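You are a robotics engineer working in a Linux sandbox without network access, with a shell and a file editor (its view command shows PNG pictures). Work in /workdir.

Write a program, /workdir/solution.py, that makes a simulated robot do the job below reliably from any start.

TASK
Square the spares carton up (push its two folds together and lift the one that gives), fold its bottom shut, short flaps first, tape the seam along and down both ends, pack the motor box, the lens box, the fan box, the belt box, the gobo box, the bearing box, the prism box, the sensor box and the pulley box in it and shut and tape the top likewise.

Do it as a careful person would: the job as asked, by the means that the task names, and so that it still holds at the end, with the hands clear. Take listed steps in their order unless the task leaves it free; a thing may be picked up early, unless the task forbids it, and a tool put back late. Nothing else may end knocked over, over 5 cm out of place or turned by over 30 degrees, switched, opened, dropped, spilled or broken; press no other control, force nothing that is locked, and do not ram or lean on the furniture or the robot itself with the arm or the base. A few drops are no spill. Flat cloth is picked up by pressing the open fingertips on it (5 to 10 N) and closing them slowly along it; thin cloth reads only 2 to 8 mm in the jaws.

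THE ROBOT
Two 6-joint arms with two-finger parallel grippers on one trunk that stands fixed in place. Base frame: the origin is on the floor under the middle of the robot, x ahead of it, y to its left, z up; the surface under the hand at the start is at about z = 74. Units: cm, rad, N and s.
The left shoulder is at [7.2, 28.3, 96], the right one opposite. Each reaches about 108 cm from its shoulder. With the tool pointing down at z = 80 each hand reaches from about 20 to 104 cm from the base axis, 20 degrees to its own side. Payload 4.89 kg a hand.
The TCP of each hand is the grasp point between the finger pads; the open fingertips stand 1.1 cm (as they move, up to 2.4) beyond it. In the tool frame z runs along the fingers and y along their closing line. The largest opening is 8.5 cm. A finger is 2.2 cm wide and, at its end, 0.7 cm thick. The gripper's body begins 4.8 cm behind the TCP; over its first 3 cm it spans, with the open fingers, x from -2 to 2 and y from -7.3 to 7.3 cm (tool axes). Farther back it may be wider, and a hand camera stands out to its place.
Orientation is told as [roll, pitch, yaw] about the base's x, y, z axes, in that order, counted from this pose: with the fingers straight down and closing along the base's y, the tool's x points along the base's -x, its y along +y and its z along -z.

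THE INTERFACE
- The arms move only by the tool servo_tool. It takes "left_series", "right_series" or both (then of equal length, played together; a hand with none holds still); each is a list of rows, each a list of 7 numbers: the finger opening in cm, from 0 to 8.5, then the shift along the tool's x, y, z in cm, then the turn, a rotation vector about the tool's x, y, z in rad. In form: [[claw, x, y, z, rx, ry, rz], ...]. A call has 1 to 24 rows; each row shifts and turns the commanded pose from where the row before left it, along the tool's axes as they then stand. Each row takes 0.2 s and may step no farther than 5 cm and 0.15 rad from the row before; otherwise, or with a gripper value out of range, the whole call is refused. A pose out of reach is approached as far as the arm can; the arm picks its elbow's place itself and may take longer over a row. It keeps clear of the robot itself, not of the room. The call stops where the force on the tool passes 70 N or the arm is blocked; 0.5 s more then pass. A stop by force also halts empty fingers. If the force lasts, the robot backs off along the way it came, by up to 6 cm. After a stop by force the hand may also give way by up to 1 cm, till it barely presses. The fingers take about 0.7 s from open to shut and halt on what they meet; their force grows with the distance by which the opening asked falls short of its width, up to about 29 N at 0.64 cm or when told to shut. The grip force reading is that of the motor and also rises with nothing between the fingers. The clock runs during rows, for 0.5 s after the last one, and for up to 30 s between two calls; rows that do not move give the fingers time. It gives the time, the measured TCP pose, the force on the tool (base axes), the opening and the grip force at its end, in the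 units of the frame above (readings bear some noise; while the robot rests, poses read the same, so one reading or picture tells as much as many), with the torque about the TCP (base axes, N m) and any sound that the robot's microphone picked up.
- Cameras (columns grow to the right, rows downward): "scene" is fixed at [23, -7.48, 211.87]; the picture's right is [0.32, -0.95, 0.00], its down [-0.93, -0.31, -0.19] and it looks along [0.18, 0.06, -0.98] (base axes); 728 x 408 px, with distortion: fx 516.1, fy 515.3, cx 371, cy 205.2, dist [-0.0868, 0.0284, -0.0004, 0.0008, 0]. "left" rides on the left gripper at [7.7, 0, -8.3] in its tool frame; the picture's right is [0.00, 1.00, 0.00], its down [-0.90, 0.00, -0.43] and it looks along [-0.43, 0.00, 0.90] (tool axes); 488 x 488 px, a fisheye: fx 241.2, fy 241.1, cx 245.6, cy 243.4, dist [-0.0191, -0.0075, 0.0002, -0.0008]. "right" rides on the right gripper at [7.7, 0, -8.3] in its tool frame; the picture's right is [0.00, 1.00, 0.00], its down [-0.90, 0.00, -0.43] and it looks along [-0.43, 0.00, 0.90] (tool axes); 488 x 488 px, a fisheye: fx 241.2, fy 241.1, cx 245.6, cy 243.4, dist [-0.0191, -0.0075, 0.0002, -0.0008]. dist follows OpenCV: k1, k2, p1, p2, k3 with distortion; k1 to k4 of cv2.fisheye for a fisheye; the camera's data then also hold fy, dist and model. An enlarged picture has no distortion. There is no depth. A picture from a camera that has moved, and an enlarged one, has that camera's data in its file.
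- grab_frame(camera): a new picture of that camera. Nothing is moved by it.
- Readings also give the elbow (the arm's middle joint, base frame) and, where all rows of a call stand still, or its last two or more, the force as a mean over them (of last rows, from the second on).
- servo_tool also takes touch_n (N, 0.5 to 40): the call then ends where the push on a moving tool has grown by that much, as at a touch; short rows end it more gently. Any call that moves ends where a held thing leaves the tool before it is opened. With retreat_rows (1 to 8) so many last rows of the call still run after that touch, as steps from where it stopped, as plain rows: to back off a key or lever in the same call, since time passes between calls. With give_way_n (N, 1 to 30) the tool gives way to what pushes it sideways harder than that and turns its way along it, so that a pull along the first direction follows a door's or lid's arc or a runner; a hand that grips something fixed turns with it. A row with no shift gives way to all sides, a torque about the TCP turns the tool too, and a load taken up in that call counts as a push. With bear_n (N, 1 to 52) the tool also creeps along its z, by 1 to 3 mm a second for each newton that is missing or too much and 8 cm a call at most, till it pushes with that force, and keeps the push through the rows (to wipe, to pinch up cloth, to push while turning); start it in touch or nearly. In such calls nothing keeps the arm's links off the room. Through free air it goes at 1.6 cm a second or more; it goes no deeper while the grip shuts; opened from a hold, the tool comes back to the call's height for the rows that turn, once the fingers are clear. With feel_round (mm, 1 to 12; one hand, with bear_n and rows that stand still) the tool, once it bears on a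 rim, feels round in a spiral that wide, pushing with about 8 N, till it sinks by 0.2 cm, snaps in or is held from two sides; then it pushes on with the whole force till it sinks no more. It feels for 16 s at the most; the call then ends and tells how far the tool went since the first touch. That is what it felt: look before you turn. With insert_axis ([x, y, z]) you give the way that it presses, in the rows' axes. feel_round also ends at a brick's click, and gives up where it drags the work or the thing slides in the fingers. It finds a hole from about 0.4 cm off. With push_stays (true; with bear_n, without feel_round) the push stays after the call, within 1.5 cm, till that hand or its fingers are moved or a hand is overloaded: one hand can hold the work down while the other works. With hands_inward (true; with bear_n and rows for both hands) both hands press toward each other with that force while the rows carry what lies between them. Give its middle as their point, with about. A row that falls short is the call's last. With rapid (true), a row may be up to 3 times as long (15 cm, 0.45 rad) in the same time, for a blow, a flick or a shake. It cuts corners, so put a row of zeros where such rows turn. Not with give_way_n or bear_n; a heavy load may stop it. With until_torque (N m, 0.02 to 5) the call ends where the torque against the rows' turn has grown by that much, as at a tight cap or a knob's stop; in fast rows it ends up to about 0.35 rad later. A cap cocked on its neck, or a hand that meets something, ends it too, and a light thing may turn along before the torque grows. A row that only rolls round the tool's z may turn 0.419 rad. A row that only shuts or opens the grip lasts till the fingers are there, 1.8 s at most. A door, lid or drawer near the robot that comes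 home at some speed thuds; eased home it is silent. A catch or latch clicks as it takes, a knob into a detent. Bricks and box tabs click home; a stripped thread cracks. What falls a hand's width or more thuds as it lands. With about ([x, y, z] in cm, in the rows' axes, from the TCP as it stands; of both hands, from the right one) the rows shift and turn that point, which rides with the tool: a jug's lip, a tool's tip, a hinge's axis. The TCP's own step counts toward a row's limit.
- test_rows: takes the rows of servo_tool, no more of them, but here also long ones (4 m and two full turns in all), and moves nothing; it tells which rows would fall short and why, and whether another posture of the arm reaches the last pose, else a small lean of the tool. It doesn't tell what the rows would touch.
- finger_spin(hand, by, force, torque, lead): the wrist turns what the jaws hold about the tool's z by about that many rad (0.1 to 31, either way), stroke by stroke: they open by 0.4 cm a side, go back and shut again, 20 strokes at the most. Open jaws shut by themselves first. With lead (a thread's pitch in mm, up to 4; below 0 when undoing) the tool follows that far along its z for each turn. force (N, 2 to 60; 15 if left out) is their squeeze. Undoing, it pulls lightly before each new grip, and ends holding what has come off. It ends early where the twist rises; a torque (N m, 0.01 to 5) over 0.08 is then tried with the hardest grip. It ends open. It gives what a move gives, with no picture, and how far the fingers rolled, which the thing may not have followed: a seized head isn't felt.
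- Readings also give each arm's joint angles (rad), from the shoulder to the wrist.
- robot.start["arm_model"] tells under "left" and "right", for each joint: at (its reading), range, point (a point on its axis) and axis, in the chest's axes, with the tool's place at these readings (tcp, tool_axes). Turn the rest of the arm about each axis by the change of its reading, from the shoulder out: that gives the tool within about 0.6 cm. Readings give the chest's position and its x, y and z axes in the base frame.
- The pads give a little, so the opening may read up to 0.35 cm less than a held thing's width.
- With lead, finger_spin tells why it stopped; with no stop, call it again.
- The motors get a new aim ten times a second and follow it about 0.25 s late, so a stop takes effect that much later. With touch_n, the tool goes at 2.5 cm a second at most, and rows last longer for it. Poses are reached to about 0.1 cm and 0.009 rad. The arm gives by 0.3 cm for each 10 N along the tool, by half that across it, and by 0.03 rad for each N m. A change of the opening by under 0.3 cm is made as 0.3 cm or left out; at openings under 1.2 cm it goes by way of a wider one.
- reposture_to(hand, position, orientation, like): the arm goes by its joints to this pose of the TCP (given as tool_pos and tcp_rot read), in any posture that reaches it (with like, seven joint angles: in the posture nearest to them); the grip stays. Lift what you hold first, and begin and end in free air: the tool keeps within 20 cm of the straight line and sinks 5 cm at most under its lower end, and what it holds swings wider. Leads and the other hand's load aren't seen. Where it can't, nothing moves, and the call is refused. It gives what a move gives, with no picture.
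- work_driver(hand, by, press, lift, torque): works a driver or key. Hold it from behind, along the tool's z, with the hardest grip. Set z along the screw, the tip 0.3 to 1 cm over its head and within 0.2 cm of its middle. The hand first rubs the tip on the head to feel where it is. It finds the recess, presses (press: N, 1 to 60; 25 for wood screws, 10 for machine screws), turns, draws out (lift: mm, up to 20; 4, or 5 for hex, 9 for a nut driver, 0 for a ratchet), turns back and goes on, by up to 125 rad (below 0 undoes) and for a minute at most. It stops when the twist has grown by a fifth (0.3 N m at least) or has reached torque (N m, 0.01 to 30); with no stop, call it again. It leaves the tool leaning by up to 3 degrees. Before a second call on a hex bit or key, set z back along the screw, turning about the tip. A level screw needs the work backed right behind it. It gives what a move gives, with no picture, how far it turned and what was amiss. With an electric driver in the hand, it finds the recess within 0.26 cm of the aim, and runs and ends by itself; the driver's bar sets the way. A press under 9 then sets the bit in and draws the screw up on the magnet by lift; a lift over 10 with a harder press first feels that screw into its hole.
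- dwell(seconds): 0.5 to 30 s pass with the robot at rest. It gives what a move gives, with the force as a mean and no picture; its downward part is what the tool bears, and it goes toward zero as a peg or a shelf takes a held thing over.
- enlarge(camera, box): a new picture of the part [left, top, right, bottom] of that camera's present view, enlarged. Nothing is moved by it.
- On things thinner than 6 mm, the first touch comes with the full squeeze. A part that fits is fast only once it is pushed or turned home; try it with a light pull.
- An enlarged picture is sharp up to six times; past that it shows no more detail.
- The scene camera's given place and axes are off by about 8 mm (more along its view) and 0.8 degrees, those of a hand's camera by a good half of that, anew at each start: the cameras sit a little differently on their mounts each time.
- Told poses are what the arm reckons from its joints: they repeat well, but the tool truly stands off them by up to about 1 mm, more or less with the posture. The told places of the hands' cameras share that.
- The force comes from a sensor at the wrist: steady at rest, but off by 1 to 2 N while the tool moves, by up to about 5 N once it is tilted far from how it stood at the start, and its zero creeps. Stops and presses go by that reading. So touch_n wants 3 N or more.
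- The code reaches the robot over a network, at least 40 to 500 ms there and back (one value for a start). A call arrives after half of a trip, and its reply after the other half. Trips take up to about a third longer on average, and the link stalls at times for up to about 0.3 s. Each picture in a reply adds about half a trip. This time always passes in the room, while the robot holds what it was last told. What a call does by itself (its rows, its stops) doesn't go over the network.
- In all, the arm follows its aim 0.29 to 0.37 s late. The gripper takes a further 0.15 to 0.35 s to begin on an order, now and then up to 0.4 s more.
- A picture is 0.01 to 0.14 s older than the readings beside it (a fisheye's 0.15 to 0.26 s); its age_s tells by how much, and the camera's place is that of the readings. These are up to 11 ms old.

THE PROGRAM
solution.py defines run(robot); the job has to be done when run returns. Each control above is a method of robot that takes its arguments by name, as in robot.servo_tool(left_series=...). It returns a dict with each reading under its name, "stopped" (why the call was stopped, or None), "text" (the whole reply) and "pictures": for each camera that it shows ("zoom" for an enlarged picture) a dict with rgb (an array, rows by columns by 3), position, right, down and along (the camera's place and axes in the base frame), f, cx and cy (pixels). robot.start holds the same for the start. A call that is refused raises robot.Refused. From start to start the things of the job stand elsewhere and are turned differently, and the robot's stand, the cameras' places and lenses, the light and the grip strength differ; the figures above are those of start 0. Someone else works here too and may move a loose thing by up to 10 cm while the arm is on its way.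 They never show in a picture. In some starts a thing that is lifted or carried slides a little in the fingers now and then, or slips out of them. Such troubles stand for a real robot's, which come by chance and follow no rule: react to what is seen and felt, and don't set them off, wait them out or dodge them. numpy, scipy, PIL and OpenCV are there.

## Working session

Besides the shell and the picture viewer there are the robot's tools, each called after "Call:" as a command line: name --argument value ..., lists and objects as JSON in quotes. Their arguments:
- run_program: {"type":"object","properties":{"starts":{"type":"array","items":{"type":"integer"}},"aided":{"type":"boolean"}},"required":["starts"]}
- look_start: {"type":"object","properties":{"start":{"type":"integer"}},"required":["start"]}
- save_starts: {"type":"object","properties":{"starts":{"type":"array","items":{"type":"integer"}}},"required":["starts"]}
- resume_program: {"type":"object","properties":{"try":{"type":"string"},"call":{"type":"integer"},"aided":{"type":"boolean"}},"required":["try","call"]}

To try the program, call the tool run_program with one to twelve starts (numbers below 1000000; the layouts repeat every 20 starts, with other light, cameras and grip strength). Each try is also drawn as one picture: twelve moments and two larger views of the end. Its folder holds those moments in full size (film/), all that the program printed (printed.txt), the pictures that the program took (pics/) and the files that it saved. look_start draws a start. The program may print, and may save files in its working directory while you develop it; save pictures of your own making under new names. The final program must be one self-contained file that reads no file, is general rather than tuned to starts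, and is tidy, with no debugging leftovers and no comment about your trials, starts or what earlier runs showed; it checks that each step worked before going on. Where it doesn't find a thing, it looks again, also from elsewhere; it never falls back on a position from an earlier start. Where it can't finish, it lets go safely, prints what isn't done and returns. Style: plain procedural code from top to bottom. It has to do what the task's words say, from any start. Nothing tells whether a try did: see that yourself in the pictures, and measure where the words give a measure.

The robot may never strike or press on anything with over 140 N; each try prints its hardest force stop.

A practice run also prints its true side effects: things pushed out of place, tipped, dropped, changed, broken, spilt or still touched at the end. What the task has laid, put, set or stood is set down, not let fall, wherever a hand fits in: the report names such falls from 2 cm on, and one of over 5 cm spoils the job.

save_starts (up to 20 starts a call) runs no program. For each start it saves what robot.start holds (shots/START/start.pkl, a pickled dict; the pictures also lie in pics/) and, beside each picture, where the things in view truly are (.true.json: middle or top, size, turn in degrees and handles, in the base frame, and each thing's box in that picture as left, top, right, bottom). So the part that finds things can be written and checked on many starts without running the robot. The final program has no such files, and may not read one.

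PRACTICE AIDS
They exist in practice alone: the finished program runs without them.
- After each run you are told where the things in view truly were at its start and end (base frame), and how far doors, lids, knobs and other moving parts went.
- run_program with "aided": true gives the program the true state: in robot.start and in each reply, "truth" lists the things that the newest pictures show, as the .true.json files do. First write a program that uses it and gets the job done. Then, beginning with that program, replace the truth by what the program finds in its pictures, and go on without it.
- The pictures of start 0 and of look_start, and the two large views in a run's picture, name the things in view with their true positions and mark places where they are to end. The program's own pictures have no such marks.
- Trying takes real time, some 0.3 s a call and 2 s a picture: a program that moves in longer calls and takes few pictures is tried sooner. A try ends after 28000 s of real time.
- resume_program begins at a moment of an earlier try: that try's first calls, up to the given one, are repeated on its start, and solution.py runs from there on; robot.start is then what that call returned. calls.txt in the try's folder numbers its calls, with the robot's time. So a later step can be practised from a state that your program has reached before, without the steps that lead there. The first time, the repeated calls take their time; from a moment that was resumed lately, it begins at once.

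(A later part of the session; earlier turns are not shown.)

```bash
cd /workdir/dev; cat p3.py
```

```text
# ---------------------------------------------------------------- looking round

HALVES = {'left': vec(52, 14), 'right': vec(52, -42)}
SURVEY = ((0, -10, 48), (-80, -28, 37), (-80, 22, 37), (0, 25, 33), (0, -12, 30), (80, 22, 37), (80, -28, 37))
SEARCH = ((0, -10, 48), (-80, 22, 42), (0, 22, 42), (80, 22, 42))


def raise_hands(height, hands=HANDS):
    """Straight up, to at least that height over the table."""
    go(**{h: shifted(h, UP * max(S['table'] + height - S['aim'][h][0][2], 0)) for h in hands})


def stand_by(hand):
    """Takes a hand up and out to its own side."""
    raise_hands(30, [hand])
    go(**{hand: (above(vec(48, 24 if hand == 'left' else -54), 30), DOWN)})


def tour(stops, targets):
    """Each hand's pictures of its target from several sides."""
    raise_hands(32, targets)
    pictures = {h: [] for h in targets}
    for stop in stops:
        move(**{h: viewpoint(above(p, 0), *stop) for h, p in targets.items()})
        for h in targets:
            pictures[h].append(photo(h))
    return pictures


def feel_table(views):
    """Touches the table in the widest bare place."""
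    cells = above(MAP_MIDDLE, 0) + MAP
    score = room(table_map(views)[0]) * (np.abs(cells[..., :2] - (50, 14)) < (12, 18)).all(-1)
    spot = cells[np.unravel_index(score.argmax(), score.shape)]
    go(left=[(above(spot, 25), DOWN, 0), (above(spot, 7), DOWN)])
    if not move(left=(above(spot, -1), DOWN), step=0.3, touch_n=4):
        raise Trouble('the table was not felt')
    go(left=shifted('left', UP * 0.5))
    move(left=shifted('left', -UP * 1.2), step=0.05, touch_n=3)
    S['table'] = pose('left')[0][2] - tip_reach(0)
    raise_hands(20, ['left'])


def survey():
    """Calibrates the hands' cameras, feels the table and finds the things on it."""
    pictures = tour(SURVEY, HALVES)
    for h, middle in HALVES.items():
        S['mount'][h] = mount_error(pictures[h], above(middle, 1))[0]
        outer = level_grid(above(middle + (0, 8 if h == 'left' else -20), 0), 16, 1)
        first = pictures[h][0]
        S['tone'][h] = np.median(tones(sample(first['rgb'], project(first, outer))), axis=(0, 1))
    views = [prepared(pictures[h][i], h) for i in range(len(SURVEY)) for h in HANDS]
    feel_table(views)
    S['carton'] = find_flat(views, vec(50, -20, -60), 24, 90)
    if S['carton'] is None:
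        look_at_flat(vec(50, -20, -60), 24, 90)
    S['gun'] = find_gun(views[1::2], vec(54, -55, 0), 20, 60)
    if S['gun'] is None:
        look_at_gun(vec(54, -55, 0), 20, 60)
    hidden = under(S['carton'], FLAT_LENGTH + 1, TUBE + 1)
    S['boxes'] = find_boxes(views, list(BOXES), hidden)
    S['floor'] = table_map(views)[0] | hidden
    if len(S['boxes']) < len(BOXES):
        search_boxes(list(BOXES), hidden)
    for at, size in S['boxes'].values():
        S['floor'] |= under(at, size[0] + 3, size[1] + 3)


def search_boxes(names, hidden):
    """Looks over the table again for the named boxes."""
    for middle in (HALVES['left'], vec(45, 24), vec(56, 4)):
        views = [prepared(p, 'left') for p in tour(SEARCH, {'left': middle})['left']]
        found = find_boxes(views, names, hidden)
        S['boxes'].update(found)
        if len(found) == len(names):
            break
    return found


def pair_of_views(middle, attempt, hands=HANDS):
    """Two views of a point, which differ with the attempt: one by each hand, or both by the right one."""
    raise_hands(32, hands)
    lean, distance, swing = ((30, 40, 0), (35, 46, 25), (25, 50, -25))[attempt]
    if hands == HANDS:
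        move(left=viewpoint(middle, swing - 80, lean, distance), right=viewpoint(middle, swing + 80, lean, distance))
        return [view(h) for h in HANDS]
    views = []
    for yaw in (125, 70):
        move(right=viewpoint(middle, yaw + swing / 2, lean + 5, distance))
        views.append(view('right'))
    return views


def look_at_flat(guess, reach=12, swing=40):
    for attempt in range(3):
        at = find_flat(pair_of_views(above(guess, 0), attempt), guess, reach, swing)
        if at is not None:
            S['carton'] = at
            return at
    raise Trouble('the flat carton was not found')


def look_at_carton(shapes, hands=HANDS):
    """Finds the carton near where it was and tells which of the shapes fits it best."""
    for attempt in range(3):
        views = pair_of_views(above(S['carton'], shapes[0][..., 2].max() / 2), attempt, hands)
        fits = [fit_block(views, corners, S['carton'], 12, 30) for corners in shapes]
        best = int(np.argmax([score for _, score in fits]))
        if fits[best][1] > 0.5:
            S['carton'] = fits[best][0]
            return best
    raise Trouble('the carton was not found as it should stand')


def look_at_gun(guess, reach=12, swing=40):
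    raise_hands(26, ['right'])
    for distance in (34, 44, 52):
        views = []
        for yaw, lean in ((70, 15), (0, 0)):
            move(right=viewpoint(above(guess, 3) - 4 * axes(guess[2])[0], guess[2] + yaw, lean, distance))
            views.append(view('right'))
        at = find_gun(views, guess, reach, swing)
        if at is not None:
            S['gun'] = at
            return at
    raise Trouble('the tape gun was not found')


# ---------------------------------------------------------------- handling the boxes

SEAM, ROLLING = -55, -87                 # the carton's heading while it is worked on, and while it is rolled over


def distance_to(points, at, length, width):
    """The level distance from points to a rectangle."""
    return np.linalg.norm(np.maximum(np.abs(own_frame(points, at)[..., :2]) - (length / 2, width / 2), 0), axis=-1)


def tilted(yaw, tilt):
    return leaning(-axes(yaw)[0], tilt)


def holding(base, yaw, tilt, width):
    """The hand's pose on a box whose underside's middle is at `base`."""
    R = tilted(yaw, tilt)
    return base + UP * (0.5 + 1.1 * abs(R[2, 0])) - R[:, 2] * (tip_reach(width) - 0.5) + UP * 0.5, R


def grasps(name, carton):
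    """The ways to take a box, best first: heading, width between the jaws, opening."""
    at, size = S['boxes'][name]
    others = [(a, *s[:2]) for n, (a, s) in S['boxes'].items() if n != name] + [carton]
    ways = []
    for quarter in range(4):
        yaw, width = SEAM + wrap(at[2] + 90 * quarter - SEAM), size[1 - quarter % 2]
        tips = placed([(x, y * (width / 2 + 0.5), 0) for x in (-1.3, 0, 1.3) for y in (-1, 1)], (at[0], at[1], yaw))
        clear = min([distance_to(tips, *o).min() for o in others] + [9])
        cost = 8 * max(2 - clear, 0) + (abs(yaw - SEAM) / 90) ** 2
        ways.append((cost, yaw, width, width + np.clip(2 * (clear - 0.7), 1.0, 2.6)))
    return [way[1:] for way in sorted(ways) if abs(way[1] - SEAM) < 140]


def look_at_box(name):
    """Updates a box's pose from right above it; False if it is not there."""
    at, size = S['boxes'][name]
    for yaw, lean in ((SEAM, 0), (0, 15)):
        move(left=viewpoint(above(at, size[2]), yaw, lean, 26))
        views = [view('left')]
        box = fit_box(views, name, at, 1.6)
        if box and is_box(views, name, *box):
            S['boxes'][name] = box
            return True
    return False


def locate(name, hidden):
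    """Looks for a box where it was, and then all over the table."""
    if name in S['boxes'] and look_at_box(name):
        return True
    return name in search_boxes([n for n in BOXES if n not in S['packed']], hidden) and look_at_box(name)


def pick(name, tilt, ways):
    """Takes a box off the table with the left hand; returns its heading and its width in the jaws, or None."""
    for yaw, width, opening in ways:
        p, R = holding(above(S['boxes'][name][0], 0), yaw, tilt, width)
        if not move(left=[(p + UP * 14, R, opening), (p + UP * 4.5, R)]):
            if not move(left=(p, R), step=0.5, touch_n=6):
                grip('left', 0)
                if abs(gap('left') - width) < 0.6 and not move(left=shifted('left', UP * 4.6), step=1.5):
                    return yaw, width
            let_go(width)
            return None
        raise_hands(24, ['left'])
    return None


def lower(base, yaw, tilt, width, floor=0.0):
    """Lowers the held box till it stands, at `base` or deeper; returns the height of its underside."""
    p, R = holding(base, yaw, tilt, width)
    depth = base[2] - S['table'] - floor
    for z, step, touch in ((0.6, 0.5, 6), (-1.2, 0.1, 3), (-1.3 - depth, 0.25, 4)):
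        if move(left=(p + UP * z, R), step=step, touch_n=touch):
            break
    return floor + depth + pose('left')[0][2] - p[2]


def let_go(width):
    grip('left', width + 1.3)
    go(left=shifted('left', UP * 4.5), step=1.5)
    raise_hands(24, ['left'])


def clear_space(busy):
    """Moves the boxes that stand in the busy cells to free places on the left."""
    cells = above(MAP_MIDDLE, 0) + MAP
    handy = (np.abs(cells[..., :2] - (52, 22)) < (17, 18)).all(-1)
    flat = (S['carton'], FLAT_LENGTH + 1, TUBE + 1)
    for _ in range(2 * len(BOXES)):
        inside = [n for n, (at, size) in S['boxes'].items() if (under(at, *size[:2]) & busy).any()]
        if not inside:
            return
        name = max(inside, key=lambda n: S['boxes'][n][0][1])
        held = locate(name, under(*flat)) and pick(name, 0, grasps(name, flat))
        if not held:
            continue
        (yaw, width), (at, size) = held, S['boxes'][name]
        free = S['floor'].copy()
        for other, (a, s) in S['boxes'].items():
            free &= ~under(a, *s[:2]) | (other == name)
        fits = np.minimum(room(free), 6.0) * handy * (room(~busy) > 3.6)
        spot = cells[np.unravel_index((fits - 0.01 * np.linalg.norm(cells - above(at, 0), axis=-1)).argmax(), fits.shape)]
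        move(left=holding(spot + UP * 4.6, SEAM, 0, width), step=3)
        if gap('left') > width - 1:
            lower(spot, SEAM, 0, width)
            S['boxes'][name] = (vec(spot[0], spot[1], at[2] + SEAM - yaw), size)
        let_go(width)
    raise Trouble('the boxes could not be moved out of the way')


# ---------------------------------------------------------------- squaring and turning the carton

def distance_to_gun(points):
    local = own_frame(points, S['gun'])
    parts = [distance_to(points, (*placed([middle], S['gun'])[0, :2], S['gun'][2]), *size)
             for middle, size in (((-8.7, -1.6, 0), (13.4, 2.4)), ((11.5, -3.5, 0), (8, 5.6)))]
    return np.min(parts + [np.linalg.norm(local[..., :2] - HUB[:2], axis=-1) - 5.6], axis=0)


def close_in(poses, half, along, newtons):
    """Brings the hands together till they squeeze with that force; returns half their distance."""
    idle = force('right') - force('left')
    for _ in range(6):
        move(**poses(half), step=0.35)
        excess = (force('right') - force('left') - idle) @ along / 2 - newtons
        if abs(excess) < 2.5:
            return half
        half += np.clip(excess / 32, -0.35, 0.35)
    return None


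def slide_flat(goal):
    """Takes the flat carton by two opposite edges and slides it toward a pose."""
    at = S['carton']
    turn = wrap(goal[2] - at[2])
    quarter = min(range(4), key=lambda k: abs(wrap(at[2] + 90 * k + 90 + np.clip(turn / 2, -15, 15))))
    heading = wrap(at[2] + 90 * quarter)
    turn = np.clip(heading + turn, -138, -50) - heading
    wide = (FLAT_LENGTH, TUBE)[quarter % 2] / 2 + 2.1

    def fingers(middle, turned, half, height, offset):
        along, across = axes(heading + turned)
        p = above(middle, height + tip_reach(0)) + across * offset
        return {'left': (p - along * half, down(heading + turned), 0),
                'right': (p + along * half, down(heading + turned + 180), 0)}

    offset = max(range(-9, 10), key=lambda o: min(distance_to_gun(fingers(at, 0, wide, 0, o)['right'][0]), 4) - 0.1 * abs(o))
    go(**fingers(at, 0, wide, 14, offset))
    go(**fingers(at, 0, wide, 6, offset))
    if not move(**fingers(at, 0, wide, 0.42, offset), step=0.5, touch_n=5):
        half = close_in(lambda h: fingers(at, 0, h, 0.42, offset), wide - 1.1, axes(heading)[0], 8)
        if half:
            swivel = goal - (min(abs(turn) / 4, 5), 0, 0)
            stops = [fingers(swivel, turn * t, half, 0.42, offset) for t in np.linspace(0, 1, 9)]
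            stops += [fingers(goal, turn, h, 0.42, offset) for h in (half, wide)]
            if not move(**{h: [stop[h] for stop in stops] for h in HANDS}, step=1.2, turn=0.06):
                at = vec(goal[0], goal[1], at[2] + turn)
    look_at_flat(at, 16)


def make_room():
    """Brings the flat carton to where both hands can work it, with nothing near."""
    goal = vec(50, -14.5, -82)
    while distance_to_gun(above(goal, 0) - (3, 0, 0)) < 25.5:
        goal[1] += 0.5
    S['bench'] = goal - (0, 0.5, 0)
    stand_by('right')
    clear_space(MAP_MIDDLE[1] + MAP[..., 1] < goal[1] + 25.5)
    look_at_flat(S['carton'])
    for _ in range(6):
        if np.linalg.norm((S['carton'] - goal)[:2]) < 2.5 and abs(wrap(S['carton'][2] - goal[2])) < 5:
            return
        slide_flat(goal)
    raise Trouble('the flat carton could not be brought to the middle')


def push_folds(newtons, height):
    """Pushes the flat carton's folds together, lifts the right one and leads it well past square.

    The right hand's outer fingertip pushes at that height; its inner one later caps the fold."""
    yaw = S['carton'][2]
    along, across = axes(yaw)
    origin = above(S['carton'], 0) - along * (FLAT_LENGTH / 2 + 1)
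    straddling = rot(across, 10) @ down(yaw + 90)

    def stop(s, z, tilt=0):
        R = rot(across, -tilt)
        return origin + along * s + UP * z + R @ (2.4 * UP - 1.1 * along), R @ down(yaw), 0

    def pusher(s, z):
        return origin + along * s + UP * z + straddling @ vec(0, 4.25, -1.1), straddling, 8.5

    def raised(deg):
        c, s = np.cos(np.radians(deg)), np.sin(np.radians(deg))
        z = WIDTH * s + np.interp(deg, [20, 40, 90, 105, 115], [height - 0.52, -0.28, -0.28, -0.48, -0.78])
        x = np.interp(deg, [40, 80], [WIDTH * c + CARD * s, ((z - CARD) * c + CARD) / s])
        x -= np.interp(deg, [10, 20, 40, 90, 110], [squeeze, 0.55 * squeeze, 0.8, 0.4, 0.3])
        tilt, low = (np.interp(deg, [40, 70, 90, 110], values) for values in ([0, 15, 30, 48], [0.15, 0.75, 2.2, 5.0]))
        wall = np.interp(deg, [40, 70], [-CARD * s, ((low - CARD) * c - CARD) / s])
        return stop(wall, low, tilt), pusher(LENGTH + x, z)

    def lift(*angles):
        left, right = zip(*map(raised, angles))
        return move(left=list(left), right=list(right), step=0.5, turn=0.06)

    start = FLAT_LENGTH + 2.4
    go(left=[stop(0, z) for z in (14, 2)], right=[pusher(start, z) for z in (14, 2)])
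    if move(left=stop(0, 0.15), right=pusher(start, height), step=0.3, touch_n=6):
        return
    if not move(right=pusher(FLAT_LENGTH - 2, height), step=0.25, touch_n=10):
        return
    for _ in range(5):
        missing = newtons - force('right') @ along
        if missing > 3:
            move(right=shifted('right', -along * min(1.2, missing / 17)), step=0.4)
    squeeze = (pusher(FLAT_LENGTH, height)[0] - S['aim']['right'][0]) @ along
    if squeeze > 4.5 or lift(5, 10) or lift(15, 20, 30) or force('right') @ along > 27:
        move(right=[pusher(FLAT_LENGTH - 0.5, 2), pusher(start, 1)], step=0.5)
        return
    lift(*range(40, 111, 10))
    go(left=[shifted('left', -along * 3 + UP * 2), shifted('left', -along * 12 + UP * 12)])
    move(right=[raised(deg)[1] for deg in (*range(115, 131, 5), 134, *range(130, 64, -5))], step=0.9)
    go(right=shifted('right', along * 2 + UP * 6))


def lying(deg):
    """The corners of the tube on its side, with its short walls raised by an angle."""
    corners = block(LENGTH + 2 * CARD, TUBE, 0, (WIDTH + 2 * CARD) * np.sin(np.radians(deg)))
    corners[..., 0] += WIDTH / 2 * np.cos(np.radians(deg)) * vec(-1, 1)
    return corners


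def square_up():
    for newtons, height in ((42, 0.6), (50, 0.75), (55, 0.45), (55, 0.6)):
        push_folds(newtons, height)
        if look_at_carton([lying(deg) for deg in (70, 82, 58, 40, 20, 4)]) < 3:
            return
    raise Trouble('the carton could not be squared up')


def clamping(middle, yaw, half, spin):
    """Both hands' poses with their fingertips on the carton's end walls."""
    along = axes(yaw)[0]
    poses = {}
    for hand, out in zip(HANDS, (-along, along)):
        R = rot(along, spin) @ leaning(out, 45)
        poses[hand] = (middle + out * half + R @ vec(1.1, 0, -2.0), R, 6.0)
    return poses


def turn_carton(stance, new_height, heading):
    """Clamps the carton by its end walls and stands it on the bench place at a heading.

    Where the height of the walls' middle is to change, it is rolled a quarter turn away from the robot."""
    corners, height, offset = stance
    yaw, spin, wide = S['carton'][2], 45 * (new_height != height), corners[..., 0].max() + 2.3
    middle = above(S['carton'], height) + axes(yaw)[1] * offset
    go(**clamping(above(middle, 27), yaw, wide, spin))
    move(**clamping(middle, yaw, wide, spin), step=3)
    half = close_in(lambda h: clamping(middle, yaw, h, spin), 10.9, axes(yaw)[0], 14)
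    if half:
        high = 16.5 if spin else height + 1
        states = [(middle, yaw, half, spin), (above(middle, high), yaw, half, spin),
                  (above(S['bench'], high), heading, half, -spin), (above(S['bench'], new_height + 1), heading, half, -spin)]
        poses = [clamping(*[a + (b - a) * t for a, b in zip(start, end)])
                 for start, end in zip(states, states[1:]) for t in (0.25, 0.5, 0.75, 1)]
        move(**{h: [p[h] for p in poses] for h in HANDS}, step=1.5, turn=0.08)
        middle, yaw, spin = above(S['bench'], new_height - 1), heading, -spin
        move(**clamping(middle, yaw, half, spin), step=0.15, touch_n=4)
        middle[2] += S['aim']['left'][0][2] - clamping(middle, yaw, half, spin)['left'][0][2]
        S['carton'] = vec(middle[0], middle[1], yaw)
    move(**clamping(middle, yaw, wide, spin), step=0.6)
    go(**clamping(above(middle, 27), yaw, wide, spin))
    go(**clamping(above(middle, 32), yaw, wide, 0))


def stand_carton(*stances):
    """Rolls the carton from the first of some stances through to the last and heads it for the work."""
    now = 0
    for _ in range(3 * len(stances) + 1):
        last = now == len(stances) - 1
        heading = SEAM if last else ROLLING
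        _, height, offset = stances[now]
        astray = np.linalg.norm((S['carton'] - S['bench'])[:2]) - offset
        if abs(S['carton'][2] - heading) > (4 if last else 12) or astray > (2 if last else 9.5):
            turn_carton(stances[now], height, heading)
            look_at_carton([stances[now][0]])
        elif last:
            return
        else:
            turn_carton(stances[now], stances[now + 1][1], heading)
            now += look_at_carton([stances[now][0], stances[now + 1][0]])
    raise Trouble('the carton could not be turned')
```

```bash
cd /workdir/dev; cat p4.py p5.py
```

```text
# ---------------------------------------------------------------- folding the flaps

def on_carton(s, w, z):
    """A point along the seam, across it and over the shut flaps' surface."""
    along, across = axes(S['carton'][2])
    return above(S['carton'], S['top'] + z) + along * s + across * w


def on_flap(out, deg, radius, aside, R, opening):
    """The hand's pose that has a fingertip on the outside of the flap facing `out`, folded by an angle."""
    along, across = axes(S['carton'][2])
    if abs(out @ along) > 0.5:
        hinge = on_carton(0, aside, -0.68) + out * (LENGTH + CARD) / 2
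    else:
        hinge = on_carton(aside, 0, -0.25) + out * (WIDTH + CARD) / 2
    c, s = np.cos(np.radians(deg)), np.sin(np.radians(deg))
    normal = out * c + UP * s
    thickness = np.abs(normal @ R[:, :2]) @ (1.1, 0.35 if opening else 0.7)
    tip = hinge + (UP * c - out * s) * radius + normal * (CARD / 2 + thickness)
    return tip - R[:, 2] * tip_reach(opening) - out * (opening / 2 + 0.35) * bool(opening), R, opening


def press(hand, newtons):
    """Lowers a hand till it bears on the flaps with that force; returns how high its fingertips are over them."""
    for _ in range(5):
        missing = newtons - force(hand)[2]
        if abs(missing) < 3 or gap(hand) > S['opening'][hand] + 0.6:
            break
        move(**{hand: shifted(hand, -UP * np.clip(missing / 30, -0.6, 0.6))}, step=0.4)
    p, R = pose(hand)
    return (p + R[:, 2] * tip_reach(gap(hand)) - on_carton(0, 0, 0))[2] - 1.1 * abs(R[2, 0])


def holding_down(s, w, z):
    """The left hand's pose with a fingertip on each long flap."""
    return on_carton(s, w, z + tip_reach(7)), down(S['carton'][2]), 7.0


def lifted(way, by):
    return (way[0] + UP * by, *way[1:])


def fold_short_flaps():
    """Folds both short flaps at once and leaves the left hand's open fingers holding them."""
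    yaw = S['carton'][2]
    along = axes(yaw)[0]

    def left(deg):
        return on_flap(-along, deg, np.interp(deg, [45, 90], [5.5, 6.57]), 2.3, down(yaw - 90), 8.5)

    def right(deg):
        return on_flap(along, deg, np.interp(deg, [45, 80], [5.5, 3.6]), 2.3, leaning(along, 45), 0)

    go(left=lifted(left(-20), 8), right=lifted(right(-20), 8))
    go(left=left(-20), right=right(-20), step=2)
    go(left=[left(a) for a in (0, 15, 30, 45, 55, 60, 66, 78, 94)],
       right=[right(a) for a in (0, 15, 30, 45, 55, 70, 85, 94, 94)], step=0.8)
    go(right=shifted('right', along * 4 + UP * 4), step=2.5)


def fold_long_flaps():
    """Folds the long flaps and leaves the left hand holding both; tells whether they lie flat."""
    yaw = S['carton'][2]
    along, across = axes(yaw)
    angles = (-5, 5, 15, 25, 35, 45, 60, 75, 90)

    def near(deg):
        return on_flap(-across, deg, np.interp(deg, [-5, 45, 90], [7.3, 6.5, 5.2]), 4, leaning(axes(yaw - 30)[0], 45), 0)

    def far(deg):
        return on_flap(across, deg, np.interp(deg, [-5, 45, 90], [6.8, 6.0, 3.82]), -7, down(yaw), 7.0)

    go(right=[(on_carton(15, -9, 9), leaning(along, 45), 0), lifted(near(-20), 3), near(-20)], step=2.5)
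    move(right=[near(a) for a in angles], step=0.8)
    heights = [press('right', 22)]
    go(left=[shifted('left', UP * 10), lifted(far(-20), 5), far(-20)], step=2.5)
    move(left=[far(a) for a in angles], step=0.8)
    heights.append(press('left', 26))
    go(right=shifted('right', along * 5 + UP * 10))
    return max(heights) < 0.8


# ---------------------------------------------------------------- taping

END = OUTER[0] / 2                       # the end walls' place along the seam
HANDLE = vec(-4.5, -1.6, 2.6)            # where the jaws take the gun
ROLLER = vec(14.15, -5.05, 2.9)
NOSE = vec(18.8, -3.38, 0.08)            # from the TCP to the roller while the gun hangs in the jaws
CARRYING = (-0.92, 0.55, 0, 1.48, 0.46, 0.78, -0.35)   # the right arm's posture at the gun's place
TAPING = (-0.51, 0.12, 0, 2.14, 0.69, -0.45, 0.26)     # and at the carton


def gun_pose(roller, yaw, pitch, roll=90):
    """The right hand's pose for the roller's place, with the gun's nose pitched down by an angle."""
    R = rot(UP, yaw) @ rot((0, 1, 0), pitch) @ rot((1, 0, 0), roll)
    return roller - R @ NOSE, R @ DOWN


def gun_at(s, z, pitch):
    return gun_pose(on_carton(s, 0, z), S['carton'][2], pitch)


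def rearing():
    """The poses that rear the lying gun up while its nose stays on the table."""
    roller, poses = placed([ROLLER], S['gun'])[0], []
    for t in np.linspace(0, 1, 13):
        level = np.cos(np.radians(55 * t)) * np.cos(np.radians(90 * t))
        height = ROLLER[2] * level + 1.2 * np.sqrt(1 - level ** 2) - 0.3
        poses.append(gun_pose(above(roller, height), S['gun'][2] * (1 - t) - 8 * t, 55 * t, 90 * t))
    return poses


def swing_to(p, R, posture):
    """Takes the right hand to a pose by the joints, which turns its wrist over."""
    angles = Rotation.from_matrix(R @ DOWN).as_euler('xyz')
    for _ in range(8):
        try:
            call('reposture_to', hand='right', position=p.tolist(), orientation=angles.tolist(), like=list(posture))
        except S['robot'].Refused:
            continue
        S['aim']['right'] = pose('right')
        if np.linalg.norm(pose('right')[0] - p) < 1:
            return
    raise Trouble('the right arm could not turn its wrist over')


def gun_stations():
    """The gun's poses on either side of the wrist's turn."""
    return gun_pose(above(vec(58, -56), 12), -8, 70), gun_at(15, 12 - S['top'], 105)


def take_gun():
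    for _ in range(4):
        at = look_at_gun(S['gun'])
        p, R = placed([HANDLE], at)[0], down(at[2])
        go(right=[(p + UP * 16, R, 6), (p + UP * 5, R)])
        if not move(right=(p, R), step=0.5, touch_n=6):
            grip('right', 0)
            if abs(gap('right') - 2.1) < 0.4 and not move(right=rearing()[1:], turn=0.08):
                go(right=[shifted('right', UP * 4), gun_stations()[0]])
                return
        grip('right', 6)
    raise Trouble('the tape gun could not be taken')


def put_gun_back():
    poses = rearing()[::-1]
    go(right=(poses[0][0] + UP * 4, poses[0][1]))
    move(right=(poses[0][0] - UP, poses[0][1]), step=0.3, touch_n=3)
    move(right=poses[1:], turn=0.08)
    grip('right', 6)
    raise_hands(26, ['right'])


def give(pitch):
    """How far the gun gives in the jaws for each newton, in the seam's plane: more across its handle."""
    c, s = np.cos(np.radians(pitch)), np.sin(np.radians(pitch))
    return 0.025 * np.outer((-c, s), (-c, s)) + 0.13 * np.outer((s, c), (s, c))


def roll(points, normal, newtons):
    """Rolls through (s, z, pitch) points of a face of the carton, keeping up a push; returns the last push."""
    normal = vec(*normal)
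    for s, z, pitch in points:
        sag = give(pitch) @ normal
        move(right=gun_at(*vec(s, z) + normal * S['face'] - newtons * sag, pitch), step=1.0, turn=0.08)
        felt = force('right') - S['idle']
        push = vec(felt @ axes(S['carton'][2])[0], felt[2]) @ normal
        S['face'] += np.clip(0.7 * (push - newtons) * (sag @ normal), -0.25, 0.4)
        if 'snap' in S['heard']:
            break
    return push


def land(s, z, pitch, normal, newtons):
    """Feels the roller onto a face of the carton."""
    go(right=gun_at(*vec(s, z) + 2.8 * vec(*normal), pitch), step=1.0, turn=0.08)
    rest()
    S['idle'] = force('right')
    for S['face'] in np.arange(2.1, -1.5, -0.3):
        if roll([(s, z, pitch)], normal, newtons) > 0.6 * newtons:
            return
    raise Trouble('the roller did not meet the carton')


def tape_seam(leg):
    """Tapes up the right end, along the seam and down the left end, while the left hand holds the flaps."""
    swing_to(*gun_stations()[1], TAPING)
    S['heard'] = ''
    press('left', 26)
    land(END, -leg, 110, (1, 0), 5.5)
    roll([(END, z, 110) for z in (-leg, *np.linspace(-leg, 0.6, 10))], (1, 0), 5.5)
    go(right=[gun_at(11.7, 1.7, 105), gun_at(10.8, 2.0, 75)], step=1, turn=0.08)
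    land(10.6, 0, 70, (0, 1), 7)
    roll([(s, 0, 70) for s in (10.4, 10, 9, 8)], (0, 1), 9)
    go(left=[holding_down(-7, 0, 7), holding_down(-7, 18, 11)])
    roll([(s, 0, 66) for s in (6.5, 4.5, 2, -0.5, -3, -5.5, -8, -9.5)], (0, 1), 9)
    roll([(-10, 0, pitch) for pitch in (50, 30)], (0, 1), 5)
    go(left=[holding_down(6, 16, 11), holding_down(6, 0, 7)])
    go(left=holding_down(6, 0, 1), step=2)
    move(left=holding_down(6, 0, -0.4), step=0.5)
    press('left', 28)
    roll([(s, 0, 30) for s in (-11, -11.8)], (0, 1), 5)
    go(right=[gun_at(-13.1, 0.8, 30), gun_at(-13.4, 0.5, 5)], step=0.6)
    land(-END, -1, 5, (-1, 0), 5)
    roll([(-END, -z, np.interp(z, [3, 6], [5, 15])) for z in np.linspace(1.3, leg, 9)], (-1, 0), 5)
    roll([(-END, -leg, pitch) for pitch in (25, 35, 44, 48, 52, 56, 60)], (-1, 0), 4)
    go(right=gun_at(-14.5, -leg, 44), step=1.5)
    go(left=[holding_down(6, 0, 7), holding_down(6, 16, 11), holding_down(-7, 22, 11)])
    go(right=[gun_at(-16, -4, 50), gun_at(-16, 5, 60)], step=2.5)
    go(right=[gun_at(15, 5, 90), gun_stations()[1]])
    swing_to(*gun_stations()[0], CARRYING)


def is_taped():
    """Whether orange tape shows all along the seam and down both ends."""
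    move(left=viewpoint(on_carton(-END, 0, -4), -75, 55, 24), right=viewpoint(on_carton(END, 0, -4), 95, 55, 24))
    spots = [(s, 0) for s in range(-10, 11, 2)] + [(s, -z) for s in (-END, END) for z in (1, 2, 3, 4)]
    points = np.array([[on_carton(s, w, z) for w in (-1.3, 0, 1.3, -5, 5)] for s, z in spots])
    contrast = []
    for hand, hidden_end in zip(HANDS, (END, -END)):
        v = view(hand)
        orange = tones(sample(v['smooth'], project(v, points))) @ (1, -1)
        contrast.append((np.median(orange[:, :3], axis=1) - orange[:, 3:].mean(1)) * [s != hidden_end for s, _ in spots])
    raise_hands(32)
    S['contrast'] = np.max(contrast, axis=0)
    return np.max(contrast, axis=0).min() > 0.12


def seal(top, leg):
    """Shuts and tapes the carton's upper end, whose flaps will lie at that height."""
    S['top'] = top
    shut = block(*OUTER, 0, top)
    fold_short_flaps()
    for _ in range(3):
        if fold_long_flaps():
            look_at_carton([shut], ('right',))
            take_gun()
            tape_seam(leg)
            put_gun_back()
        look_at_carton([shut])
        if is_taped():
            return
    raise Trouble('the seam could not be shut and taped')


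# ---------------------------------------------------------------- packing

# The carton's stances: its corners, and the height and sideways offset of its walls' middle.
SQUARED = (lying(70), 7.7, 0)
BOTTOM_UP = (block(*OUTER, 0, TUBE), 12.35, 0)
BOTTOM_SHUT = (block(*OUTER, 0, ONE_END_SHUT), 12.35, 0)
ON_ITS_SIDE = (block(OUTER[0], ONE_END_SHUT, 0, OUTER[1]), 7.85, 3.6)
UPRIGHT = (block(*OUTER, 0, ONE_END_SHUT), 5.15, 0)

# The hand fits in only over the seam, so the boxes go in three stacks there.
PLACES, LEANS = (-5.1, 0.4, 5.9), (-26, -7, 10)
FLOORS, CEILINGS = (0.9, 0.35, 0.9), (9.3, 9.7, 9.3)
PLAN = (0, 1, 2, 2, 0, 1, 2, 0, 1)


def next_stack(levels):
    """The stack for the next box: as planned, unless the rest would then not fit."""
    done = len(S['packed'])
    heights = vec(*[size[2] for size, _ in BOXES.values()])[done:]
    choices = np.indices([3] * len(heights)).reshape(len(heights), -1).T
    tops = levels + ((choices[..., None] == range(3)) * heights[:, None]).sum(1)
    return choices[(30 * np.maximum(tops - CEILINGS, 0).sum(1) + (choices != PLAN[done:]).sum(1)).argmin(), 0]


def watch_carton():
    """Looks with the right hand whether the open carton still stands where it did, and else finds it anew."""
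    lookout = viewpoint(above(S['bench'], 9), 80, 45, 55)
    move(right=lookout)
    at, score = fit_block([view('right')], UPRIGHT[0], S['carton'], 12, 30)
    if score < 0.4 or np.linalg.norm((at - S['carton'])[:2]) > 0.8:
        look_at_carton([UPRIGHT[0]])
        move(right=lookout)


def tip_flat(name, carton):
    """Tips a box that stands on a narrow side onto its broad one."""
    at, size = S['boxes'][name]
    held = pick(name, 30, [way for way in grasps(name, carton) if way[1] == size[0]])
    if held:
        move(left=holding(above(at, 4.6), held[0], -30, held[1]))
        lower(above(at, 1), held[0], -30, held[1])
        let_go(held[1])


def put_in(name, levels):
    """Tries to set a box on one of the stacks; tells whether it is in the carton."""
    carton = (S['carton'], *OUTER)
    if not locate(name, under(*carton)):
        return S['let fall'] == name
    at, size = S['boxes'][name]
    if size != BOXES[name][0]:
        tip_flat(name, carton)
        return False
    k = next_stack(levels)
    held = pick(name, LEANS[k], grasps(name, carton))
    if not held:
        return False
    yaw, width = held

    def over_stack(height):
        return above(S['carton'], height) + axes(S['carton'][2])[0] * PLACES[k], S['carton'][2], LEANS[k], width

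    move(left=holding(above(at, 20), yaw, LEANS[k], width))
    if gap('left') > width - 1:
        S['let fall'] = name
        move(left=holding(*over_stack(20)))
        watch_carton()
        move(left=holding(*over_stack(19)))
    if gap('left') < width - 1:
        return False
    levels[k] = lower(*over_stack(levels[k]), FLOORS[k])
    if gap('left') < width - 1 or levels[k] + size[2] < CEILINGS[k] + 0.3:
        levels[k] += size[2]
        let_go(width)
        return True
    go(left=[holding(*over_stack(20)), holding(above(at, 20), yaw, LEANS[k], width), holding(above(at, 4), yaw, LEANS[k], width)])
    lower(above(at, 0), yaw, LEANS[k], width)
    let_go(width)
    return False


def pack():
    levels = vec(*FLOORS)
    S['let fall'] = None
    watch_carton()
    for name in BOXES:
        if not any(put_in(name, levels) for _ in range(6)):
            raise Trouble('the %s box could not be packed' % name)
        S['packed'].append(name)
        S['boxes'].pop(name, None)


# ---------------------------------------------------------------- the job

def shut_bottom():
    stand_carton(SQUARED, BOTTOM_UP)
    seal(ONE_END_SHUT, 5.6)


def turn_upright():
    stand_carton(BOTTOM_SHUT, ON_ITS_SIDE, UPRIGHT)


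def shut_top():
    look_at_carton([UPRIGHT[0]])
    stand_carton(UPRIGHT)
    seal(BOTH_ENDS_SHUT, 4.8)


STEPS = (('finding the things', survey), ('making room', make_room), ('squaring the carton up', square_up),
         ('shutting and taping the bottom', shut_bottom), ('turning the carton upright', turn_upright),
         ('packing the boxes', pack), ('shutting and taping the top', shut_top))


def let_go_safely():
    """Sets down what the hands hold and takes them clear."""
    raise_hands(32)


def run(robot):
    S.update(robot=robot, reading=robot.start, heard='', moved=False, table=74.0, mount={}, tone={}, packed=[])
    S.update(aim={h: pose(h) for h in HANDS}, opening={h: 8.5 for h in HANDS})
    for i, (_, step) in enumerate(STEPS):
        try:
            step()
        except Trouble as why:
            print('Stopped because %s. Not done: %s.' % (why, ', '.join(name for name, _ in STEPS[i:])))
            let_go_safely()
            return
    print('The carton is packed, and taped at the bottom and the top.')
```

```bash
cd /workdir/dev; cat dbg.py tf.py lg.py rs.py mk.sh qv.py ofl.py
```

```text
# ======== dev only
import pickle, builtins, traceback, warnings, time
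warnings.filterwarnings('ignore')
np.set_printoptions(precision=2, suppress=True, linewidth=170)
D = dict(n=0, T={}, pics=0, verbose=False)
def log(*a):
    with open('log.txt', 'a') as f: builtins.print(*a, file=f)
_call = call
def call(name, **args):
    D['n'] += 1
    if D['n'] > D.get('n0', 0) + 1300: raise RuntimeError('too many calls')
    try: r = _call(name, **args)
    except Exception as e:
        log('#%d %s REFUSED %s' % (D['n'], name, e)); raise
    if r.get('truth'):
        D['last'] = {t['name']: t for t in r['truth']}; D['T'].update(D['last'])
    for k, p in (r.get('pictures') or {}).items():
        pickle.dump(dict(p, truth=D.get('last'), cam=args.get('camera'), reading={a: b for a, b in S['reading'].items() if a not in ('pictures', 'truth', 'text', 'arm_model')}), open('q%03d.pkl' % D['n'], 'wb'))
    extra = [l[:200] for l in r['text'].split('\n') if l and l.split(':')[0] not in r and name in ('servo_tool', 'reposture_to')]
    if r.get('stops so far') and r.get('stops so far') != D.get('stops'): D['stops'] = r.get('stops so far'); extra.append(D['stops'])
    if 'held thing' in (r.get('stopped') or '') and gap('left') > 5.5 and not extra and not r.get('heard'): return r
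    if D['verbose'] and name not in ('grab_frame', 'enlarge') or extra or (r.get('stopped') and ('touch_n' not in args or 'passed' in r['stopped'] or 'blocked' in r['stopped'])) or (r.get('heard') or 'rip') != 'rip':
        st(name[:5], *extra)
    return r
def st(tag='', *more):
    r = S['reading']
    log('#%d %s t%.0f' % (D['n'], tag, r['time']), 'L', pose('left')[0].round(1), force('left').round(1), gap('left'), 'R', pose('right')[0].round(1), force('right').round(1), gap('right'), (r['stopped'] or '')[:(300 if 'passed' in (r['stopped'] or '') or 'block' in (r['stopped'] or '') else 60)], r.get('heard') or '', *more)
def shot(name, cam='scene', box=None):
    r = call('grab_frame', camera=cam) if box is None else call('enlarge', camera=cam, box=box)
    p = next(iter(r['pictures'].values())); cv2.imwrite('v_%s.png' % name, p['rgb'][..., ::-1])
    T = D.get('last', {}); c = T.get('spares carton', {})
    log('   ', name, '#%d' % D['n'], c.get('centre'), c.get('yaw'), c.get('tilt'), 'in', T.get('spares carton inside', {}).get('top'), T.get('spares carton inside', {}).get('yaw'),
        ' '.join('%s=%.1f' % (''.join(w[0] for w in n.split()[2:]), t['now']) for n, t in sorted(T.items()) if 'now' in t))
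    return p
def dev_init(robot, n0=0):
    S.update(robot=robot, heard='', moved=False, table=74.0, reading=robot.start, mount={}, packed=[]); S['tone'] = {}
    D['n'] = D['n0'] = n0
    if 'left_tool_pos' not in robot.start: rest()
    r = S['reading']
    S['aim'] = {h: pose(h) for h in HANDS}
    S['opening'] = {h: 0 if r[h + '_grasp_force'] > 10 and gap(h) < 3 else min(8.5, gap(h)) for h in HANDS}
    for t in robot.start.get('truth') or []: D['T'][t['name']] = t

def keep(tag):
    """state for a later resume"""
    pickle.dump({k: v for k, v in S.items() if k not in ('robot', 'reading')}, open('state_%s.pkl' % tag, 'wb'))
    c = D['T'].get('spares carton', {}); i = D['T'].get('spares carton inside', {})
    log('== %s at #%d t%.0f' % (tag, D['n'], S['reading']['time']), 'mine', S.get('carton'), 'true', c.get('centre'), c.get('yaw'), c.get('tilt'), 'in', i.get('top'), i.get('yaw'),
        ' '.join('%s=%.0f' % (''.join(w[0] for w in n.split()[2:]), t['now']) for n, t in sorted(D['T'].items()) if 'now' in t and abs(t['now']) > 2))
def traced(name):
    f = globals()[name]
    def g(*a, **k):
        r = f(*a, **k)
        log('  %s%s #%d ->' % (name, tuple(x for x in a if isinstance(x, (str, int, float))), D['n']), r)
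        return r
    globals()[name] = g

_move = move
def move(*a, **k):
    why = _move(*a, **k)
    if why and 'fell short' in why: st('SHORT', why, {h: (w if isinstance(w, tuple) else w[-1])[0].round(1) for h, w in k.items() if h in HANDS}, S['reading'][why.split()[1] + '_joint angles'])
    return why
def restore(robot, blob, n0):
    import base64, zlib
    dev_init(robot, n0); aim = S['aim']
    S.update(pickle.loads(zlib.decompress(base64.b64decode(blob))))
    if 'table tone' in S: S['tone'] = S.pop('table tone')
def staged(name):
    f = globals()[name]
    def g(*a, **k):
        r = f(*a, **k)
        D[name] = D.get(name, 0) + 1
        keep('%s%d' % (name, D[name]))
        if r is not None: log('     ->', r, S['contrast'] if name == 'is_taped' else '')
        return r
    globals()[name] = g
_roll = roll
def roll(points, normal, newtons):
    for p in points:
        push = _roll([p], normal, newtons)
        D.setdefault('rolls', []).append('%.1f,%.1f@%d:%.1f/%.1f%s' % (*p, push, S['face'], (S['reading'].get('heard') or ' ')[0].strip()))
        if 'snap' in S['heard']: break
    if len(points) > 1: log('     roll #%d' % D['n'], gap('right'), ' '.join(D.pop('rolls')))
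    return push
def instrument():
    for n in ('pick', 'lower', 'look_at_flat', 'look_at_carton', 'look_at_gun', 'search_boxes', 'close_in', 'press', 'slide_flat', 'push_folds', 'tip_flat'): traced(n)
    for n in ('survey', 'make_room', 'square_up', 'turn_carton', 'stand_carton', 'fold_short_flaps', 'fold_long_flaps', 'take_gun', 'tape_seam', 'put_gun_back', 'is_taped', 'put_in', 'pack'): staged(n)
    globals()['STEPS'] = tuple((a, globals()[f.__name__]) for a, f in STEPS)
    def init(self, *a): log('TROUBLE #%d' % D['n'], *a, ' < '.join('%s:%d' % (f.name, f.lineno) for f in traceback.extract_stack()[-2:-9:-1] if f.name != 'g')); Exception.__init__(self, *a)
    Trouble.__init__ = init
_run = run
def run(robot):
    for t in robot.start.get('truth') or []: D['T'][t['name']] = t
    instrument()
    try: _run(robot); log('END #%d' % D['n'])
    except Exception: log(traceback.format_exc())
# python3 lg.py RUN : anomalies of each start of a run
import sys,glob,re
for d in sorted(glob.glob('/workdir/runs/'+sys.argv[1]+'*')):
    L=open(d+'/log.txt').read().split('\n'); print('#####',d[14:],L[-2][:60])
    n={}
    for l in L:
        m=re.match(r'  (\w+)\(',l); k=m and m[1]
        m2=re.match(r'== ([a-z_]+)\d',l); k=k or m2 and m2[1]
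        if k: n[k]=n.get(k,0)+1
        bad=(re.search(r'TROUBLE|SHORT|REFUSED|Traceback|Error|search_boxes|tip_flat|-> False|thud|passed|blocked|crack',l) or k=='pick' and l.endswith('None') or k=='close_in' and l.endswith('None')
             or l.startswith('#') and 'held thing' in l and float(re.findall(r'\] ([\d.]+) R',l)[0])<5.5 or l.startswith('#') and 'right hand): the held' in l or k=='press' and not -0.7<float(l.split('->')[1])<0.3)
        if bad: print('  ',l[:int(sys.argv[2]) if len(sys.argv)>2 else 200])
    print('   ',' '.join('%s:%d'%(k,n.get(k,0)) for k in ('pick','slide_flat','push_folds','turn_carton','look_at_carton','look_at_gun','fold_long_flaps','tape_seam','put_in')))
    rolls=[l for l in L if l.startswith('     roll #')]
    print('    rips',[len(re.findall(r'\dr( |$)',l)) for l in rolls],'snaps',sum(l.startswith('#') and 'snap' in l for l in L),'tape',[min(map(float,re.findall(r'-?[\d.]+',l))) for l in L if re.match(r'     -> \w+ \[',l)])
# python3 rs.py RUN TAG -> st.py with BLOB, N0 ; prints the call to resume at
import sys,glob,zlib,base64,re
d=sorted(glob.glob('/workdir/runs/'+sys.argv[1]+'*'))[-1]
n=int(re.findall(r'== %s at #(\d+)'%sys.argv[2],open(d+'/log.txt').read())[-1])
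open('/workdir/dev/st.py','w').write('BLOB=%r\nN0=%d\n'%(base64.b64encode(zlib.compress(open(d+'/state_%s.pkl'%sys.argv[2],'rb').read())),n)); print(d,n)
#!/bin/bash
cd /workdir/dev; cat "$@" > ../solution.py; python3 -m py_compile ../solution.py
# python3 qv.py RUN cols scale calls... -> /tmp/m.png of pickled pictures (crop optional via env CROP=l,t,r,b)
import sys,glob,pickle,os,cv2,numpy as np
d=sorted(glob.glob('/workdir/runs/'+sys.argv[1]+'*'))[-1]; cols=int(sys.argv[2]); sc=float(sys.argv[3])
ns=sys.argv[4:] or [f[-8:-4].strip('q/') for f in sorted(glob.glob(d+'/q*.pkl'))]
ims=[]
for n in ns:
    im=pickle.load(open(d+'/q%03d.pkl'%int(n),'rb'))['rgb'][...,::-1]
    if os.environ.get('CROP'): l,t,r,b=map(int,os.environ['CROP'].split(',')); im=im[t:b,l:r]
    im=cv2.resize(im,None,fx=sc,fy=sc,interpolation=cv2.INTER_CUBIC); cv2.putText(im,str(n),(4,16),0,0.6,(0,255,255),2); ims.append(im)
h=max(i.shape[0] for i in ims); w=max(i.shape[1] for i in ims)
W=np.zeros((h*-(-len(ims)//cols),w*cols,3),np.uint8)
for k,i in enumerate(ims): W[k//cols*h:k//cols*h+i.shape[0],k%cols*w:k%cols*w+i.shape[1]]=i
cv2.imwrite('/tmp/m.png',W); print(W.shape,ns)
import pickle,glob,numpy as np,sys,base64,zlib,builtins
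for f in ('p1.py','p2.py','p3.py','p4.py','p5.py'): exec(open('/workdir/dev/'+f).read())
np.set_printoptions(precision=2,suppress=True,linewidth=170)
log=print
def use(run,tag):
    global DIR
    DIR=sorted(glob.glob('/workdir/runs/'+run+'*'))[-1]; S.update(pickle.load(open(DIR+'/state_%s.pkl'%tag,'rb')))
def V(n):
    p=pickle.load(open(DIR+'/q%03d.pkl'%n,'rb')); return prepared(p,p['cam'])
def draw(v,outlines,layer=None,sc=2,crop=(60,0,430,300)):
    im=v['rgb'][...,::-1].copy() if layer is None else cv2.cvtColor((v[layer]*255).astype(np.uint8),cv2.COLOR_GRAY2BGR)
    im=cv2.resize(im,None,fx=sc,fy=sc,interpolation=cv2.INTER_CUBIC)
    for pts,col in outlines:
        for x,y in project(v,pts): cv2.circle(im,(int((x+.5)*sc),int((y+.5)*sc)),2,col,-1)
    l,t,r,b=[c*sc for c in crop]; return im[t:b,l:r]
```

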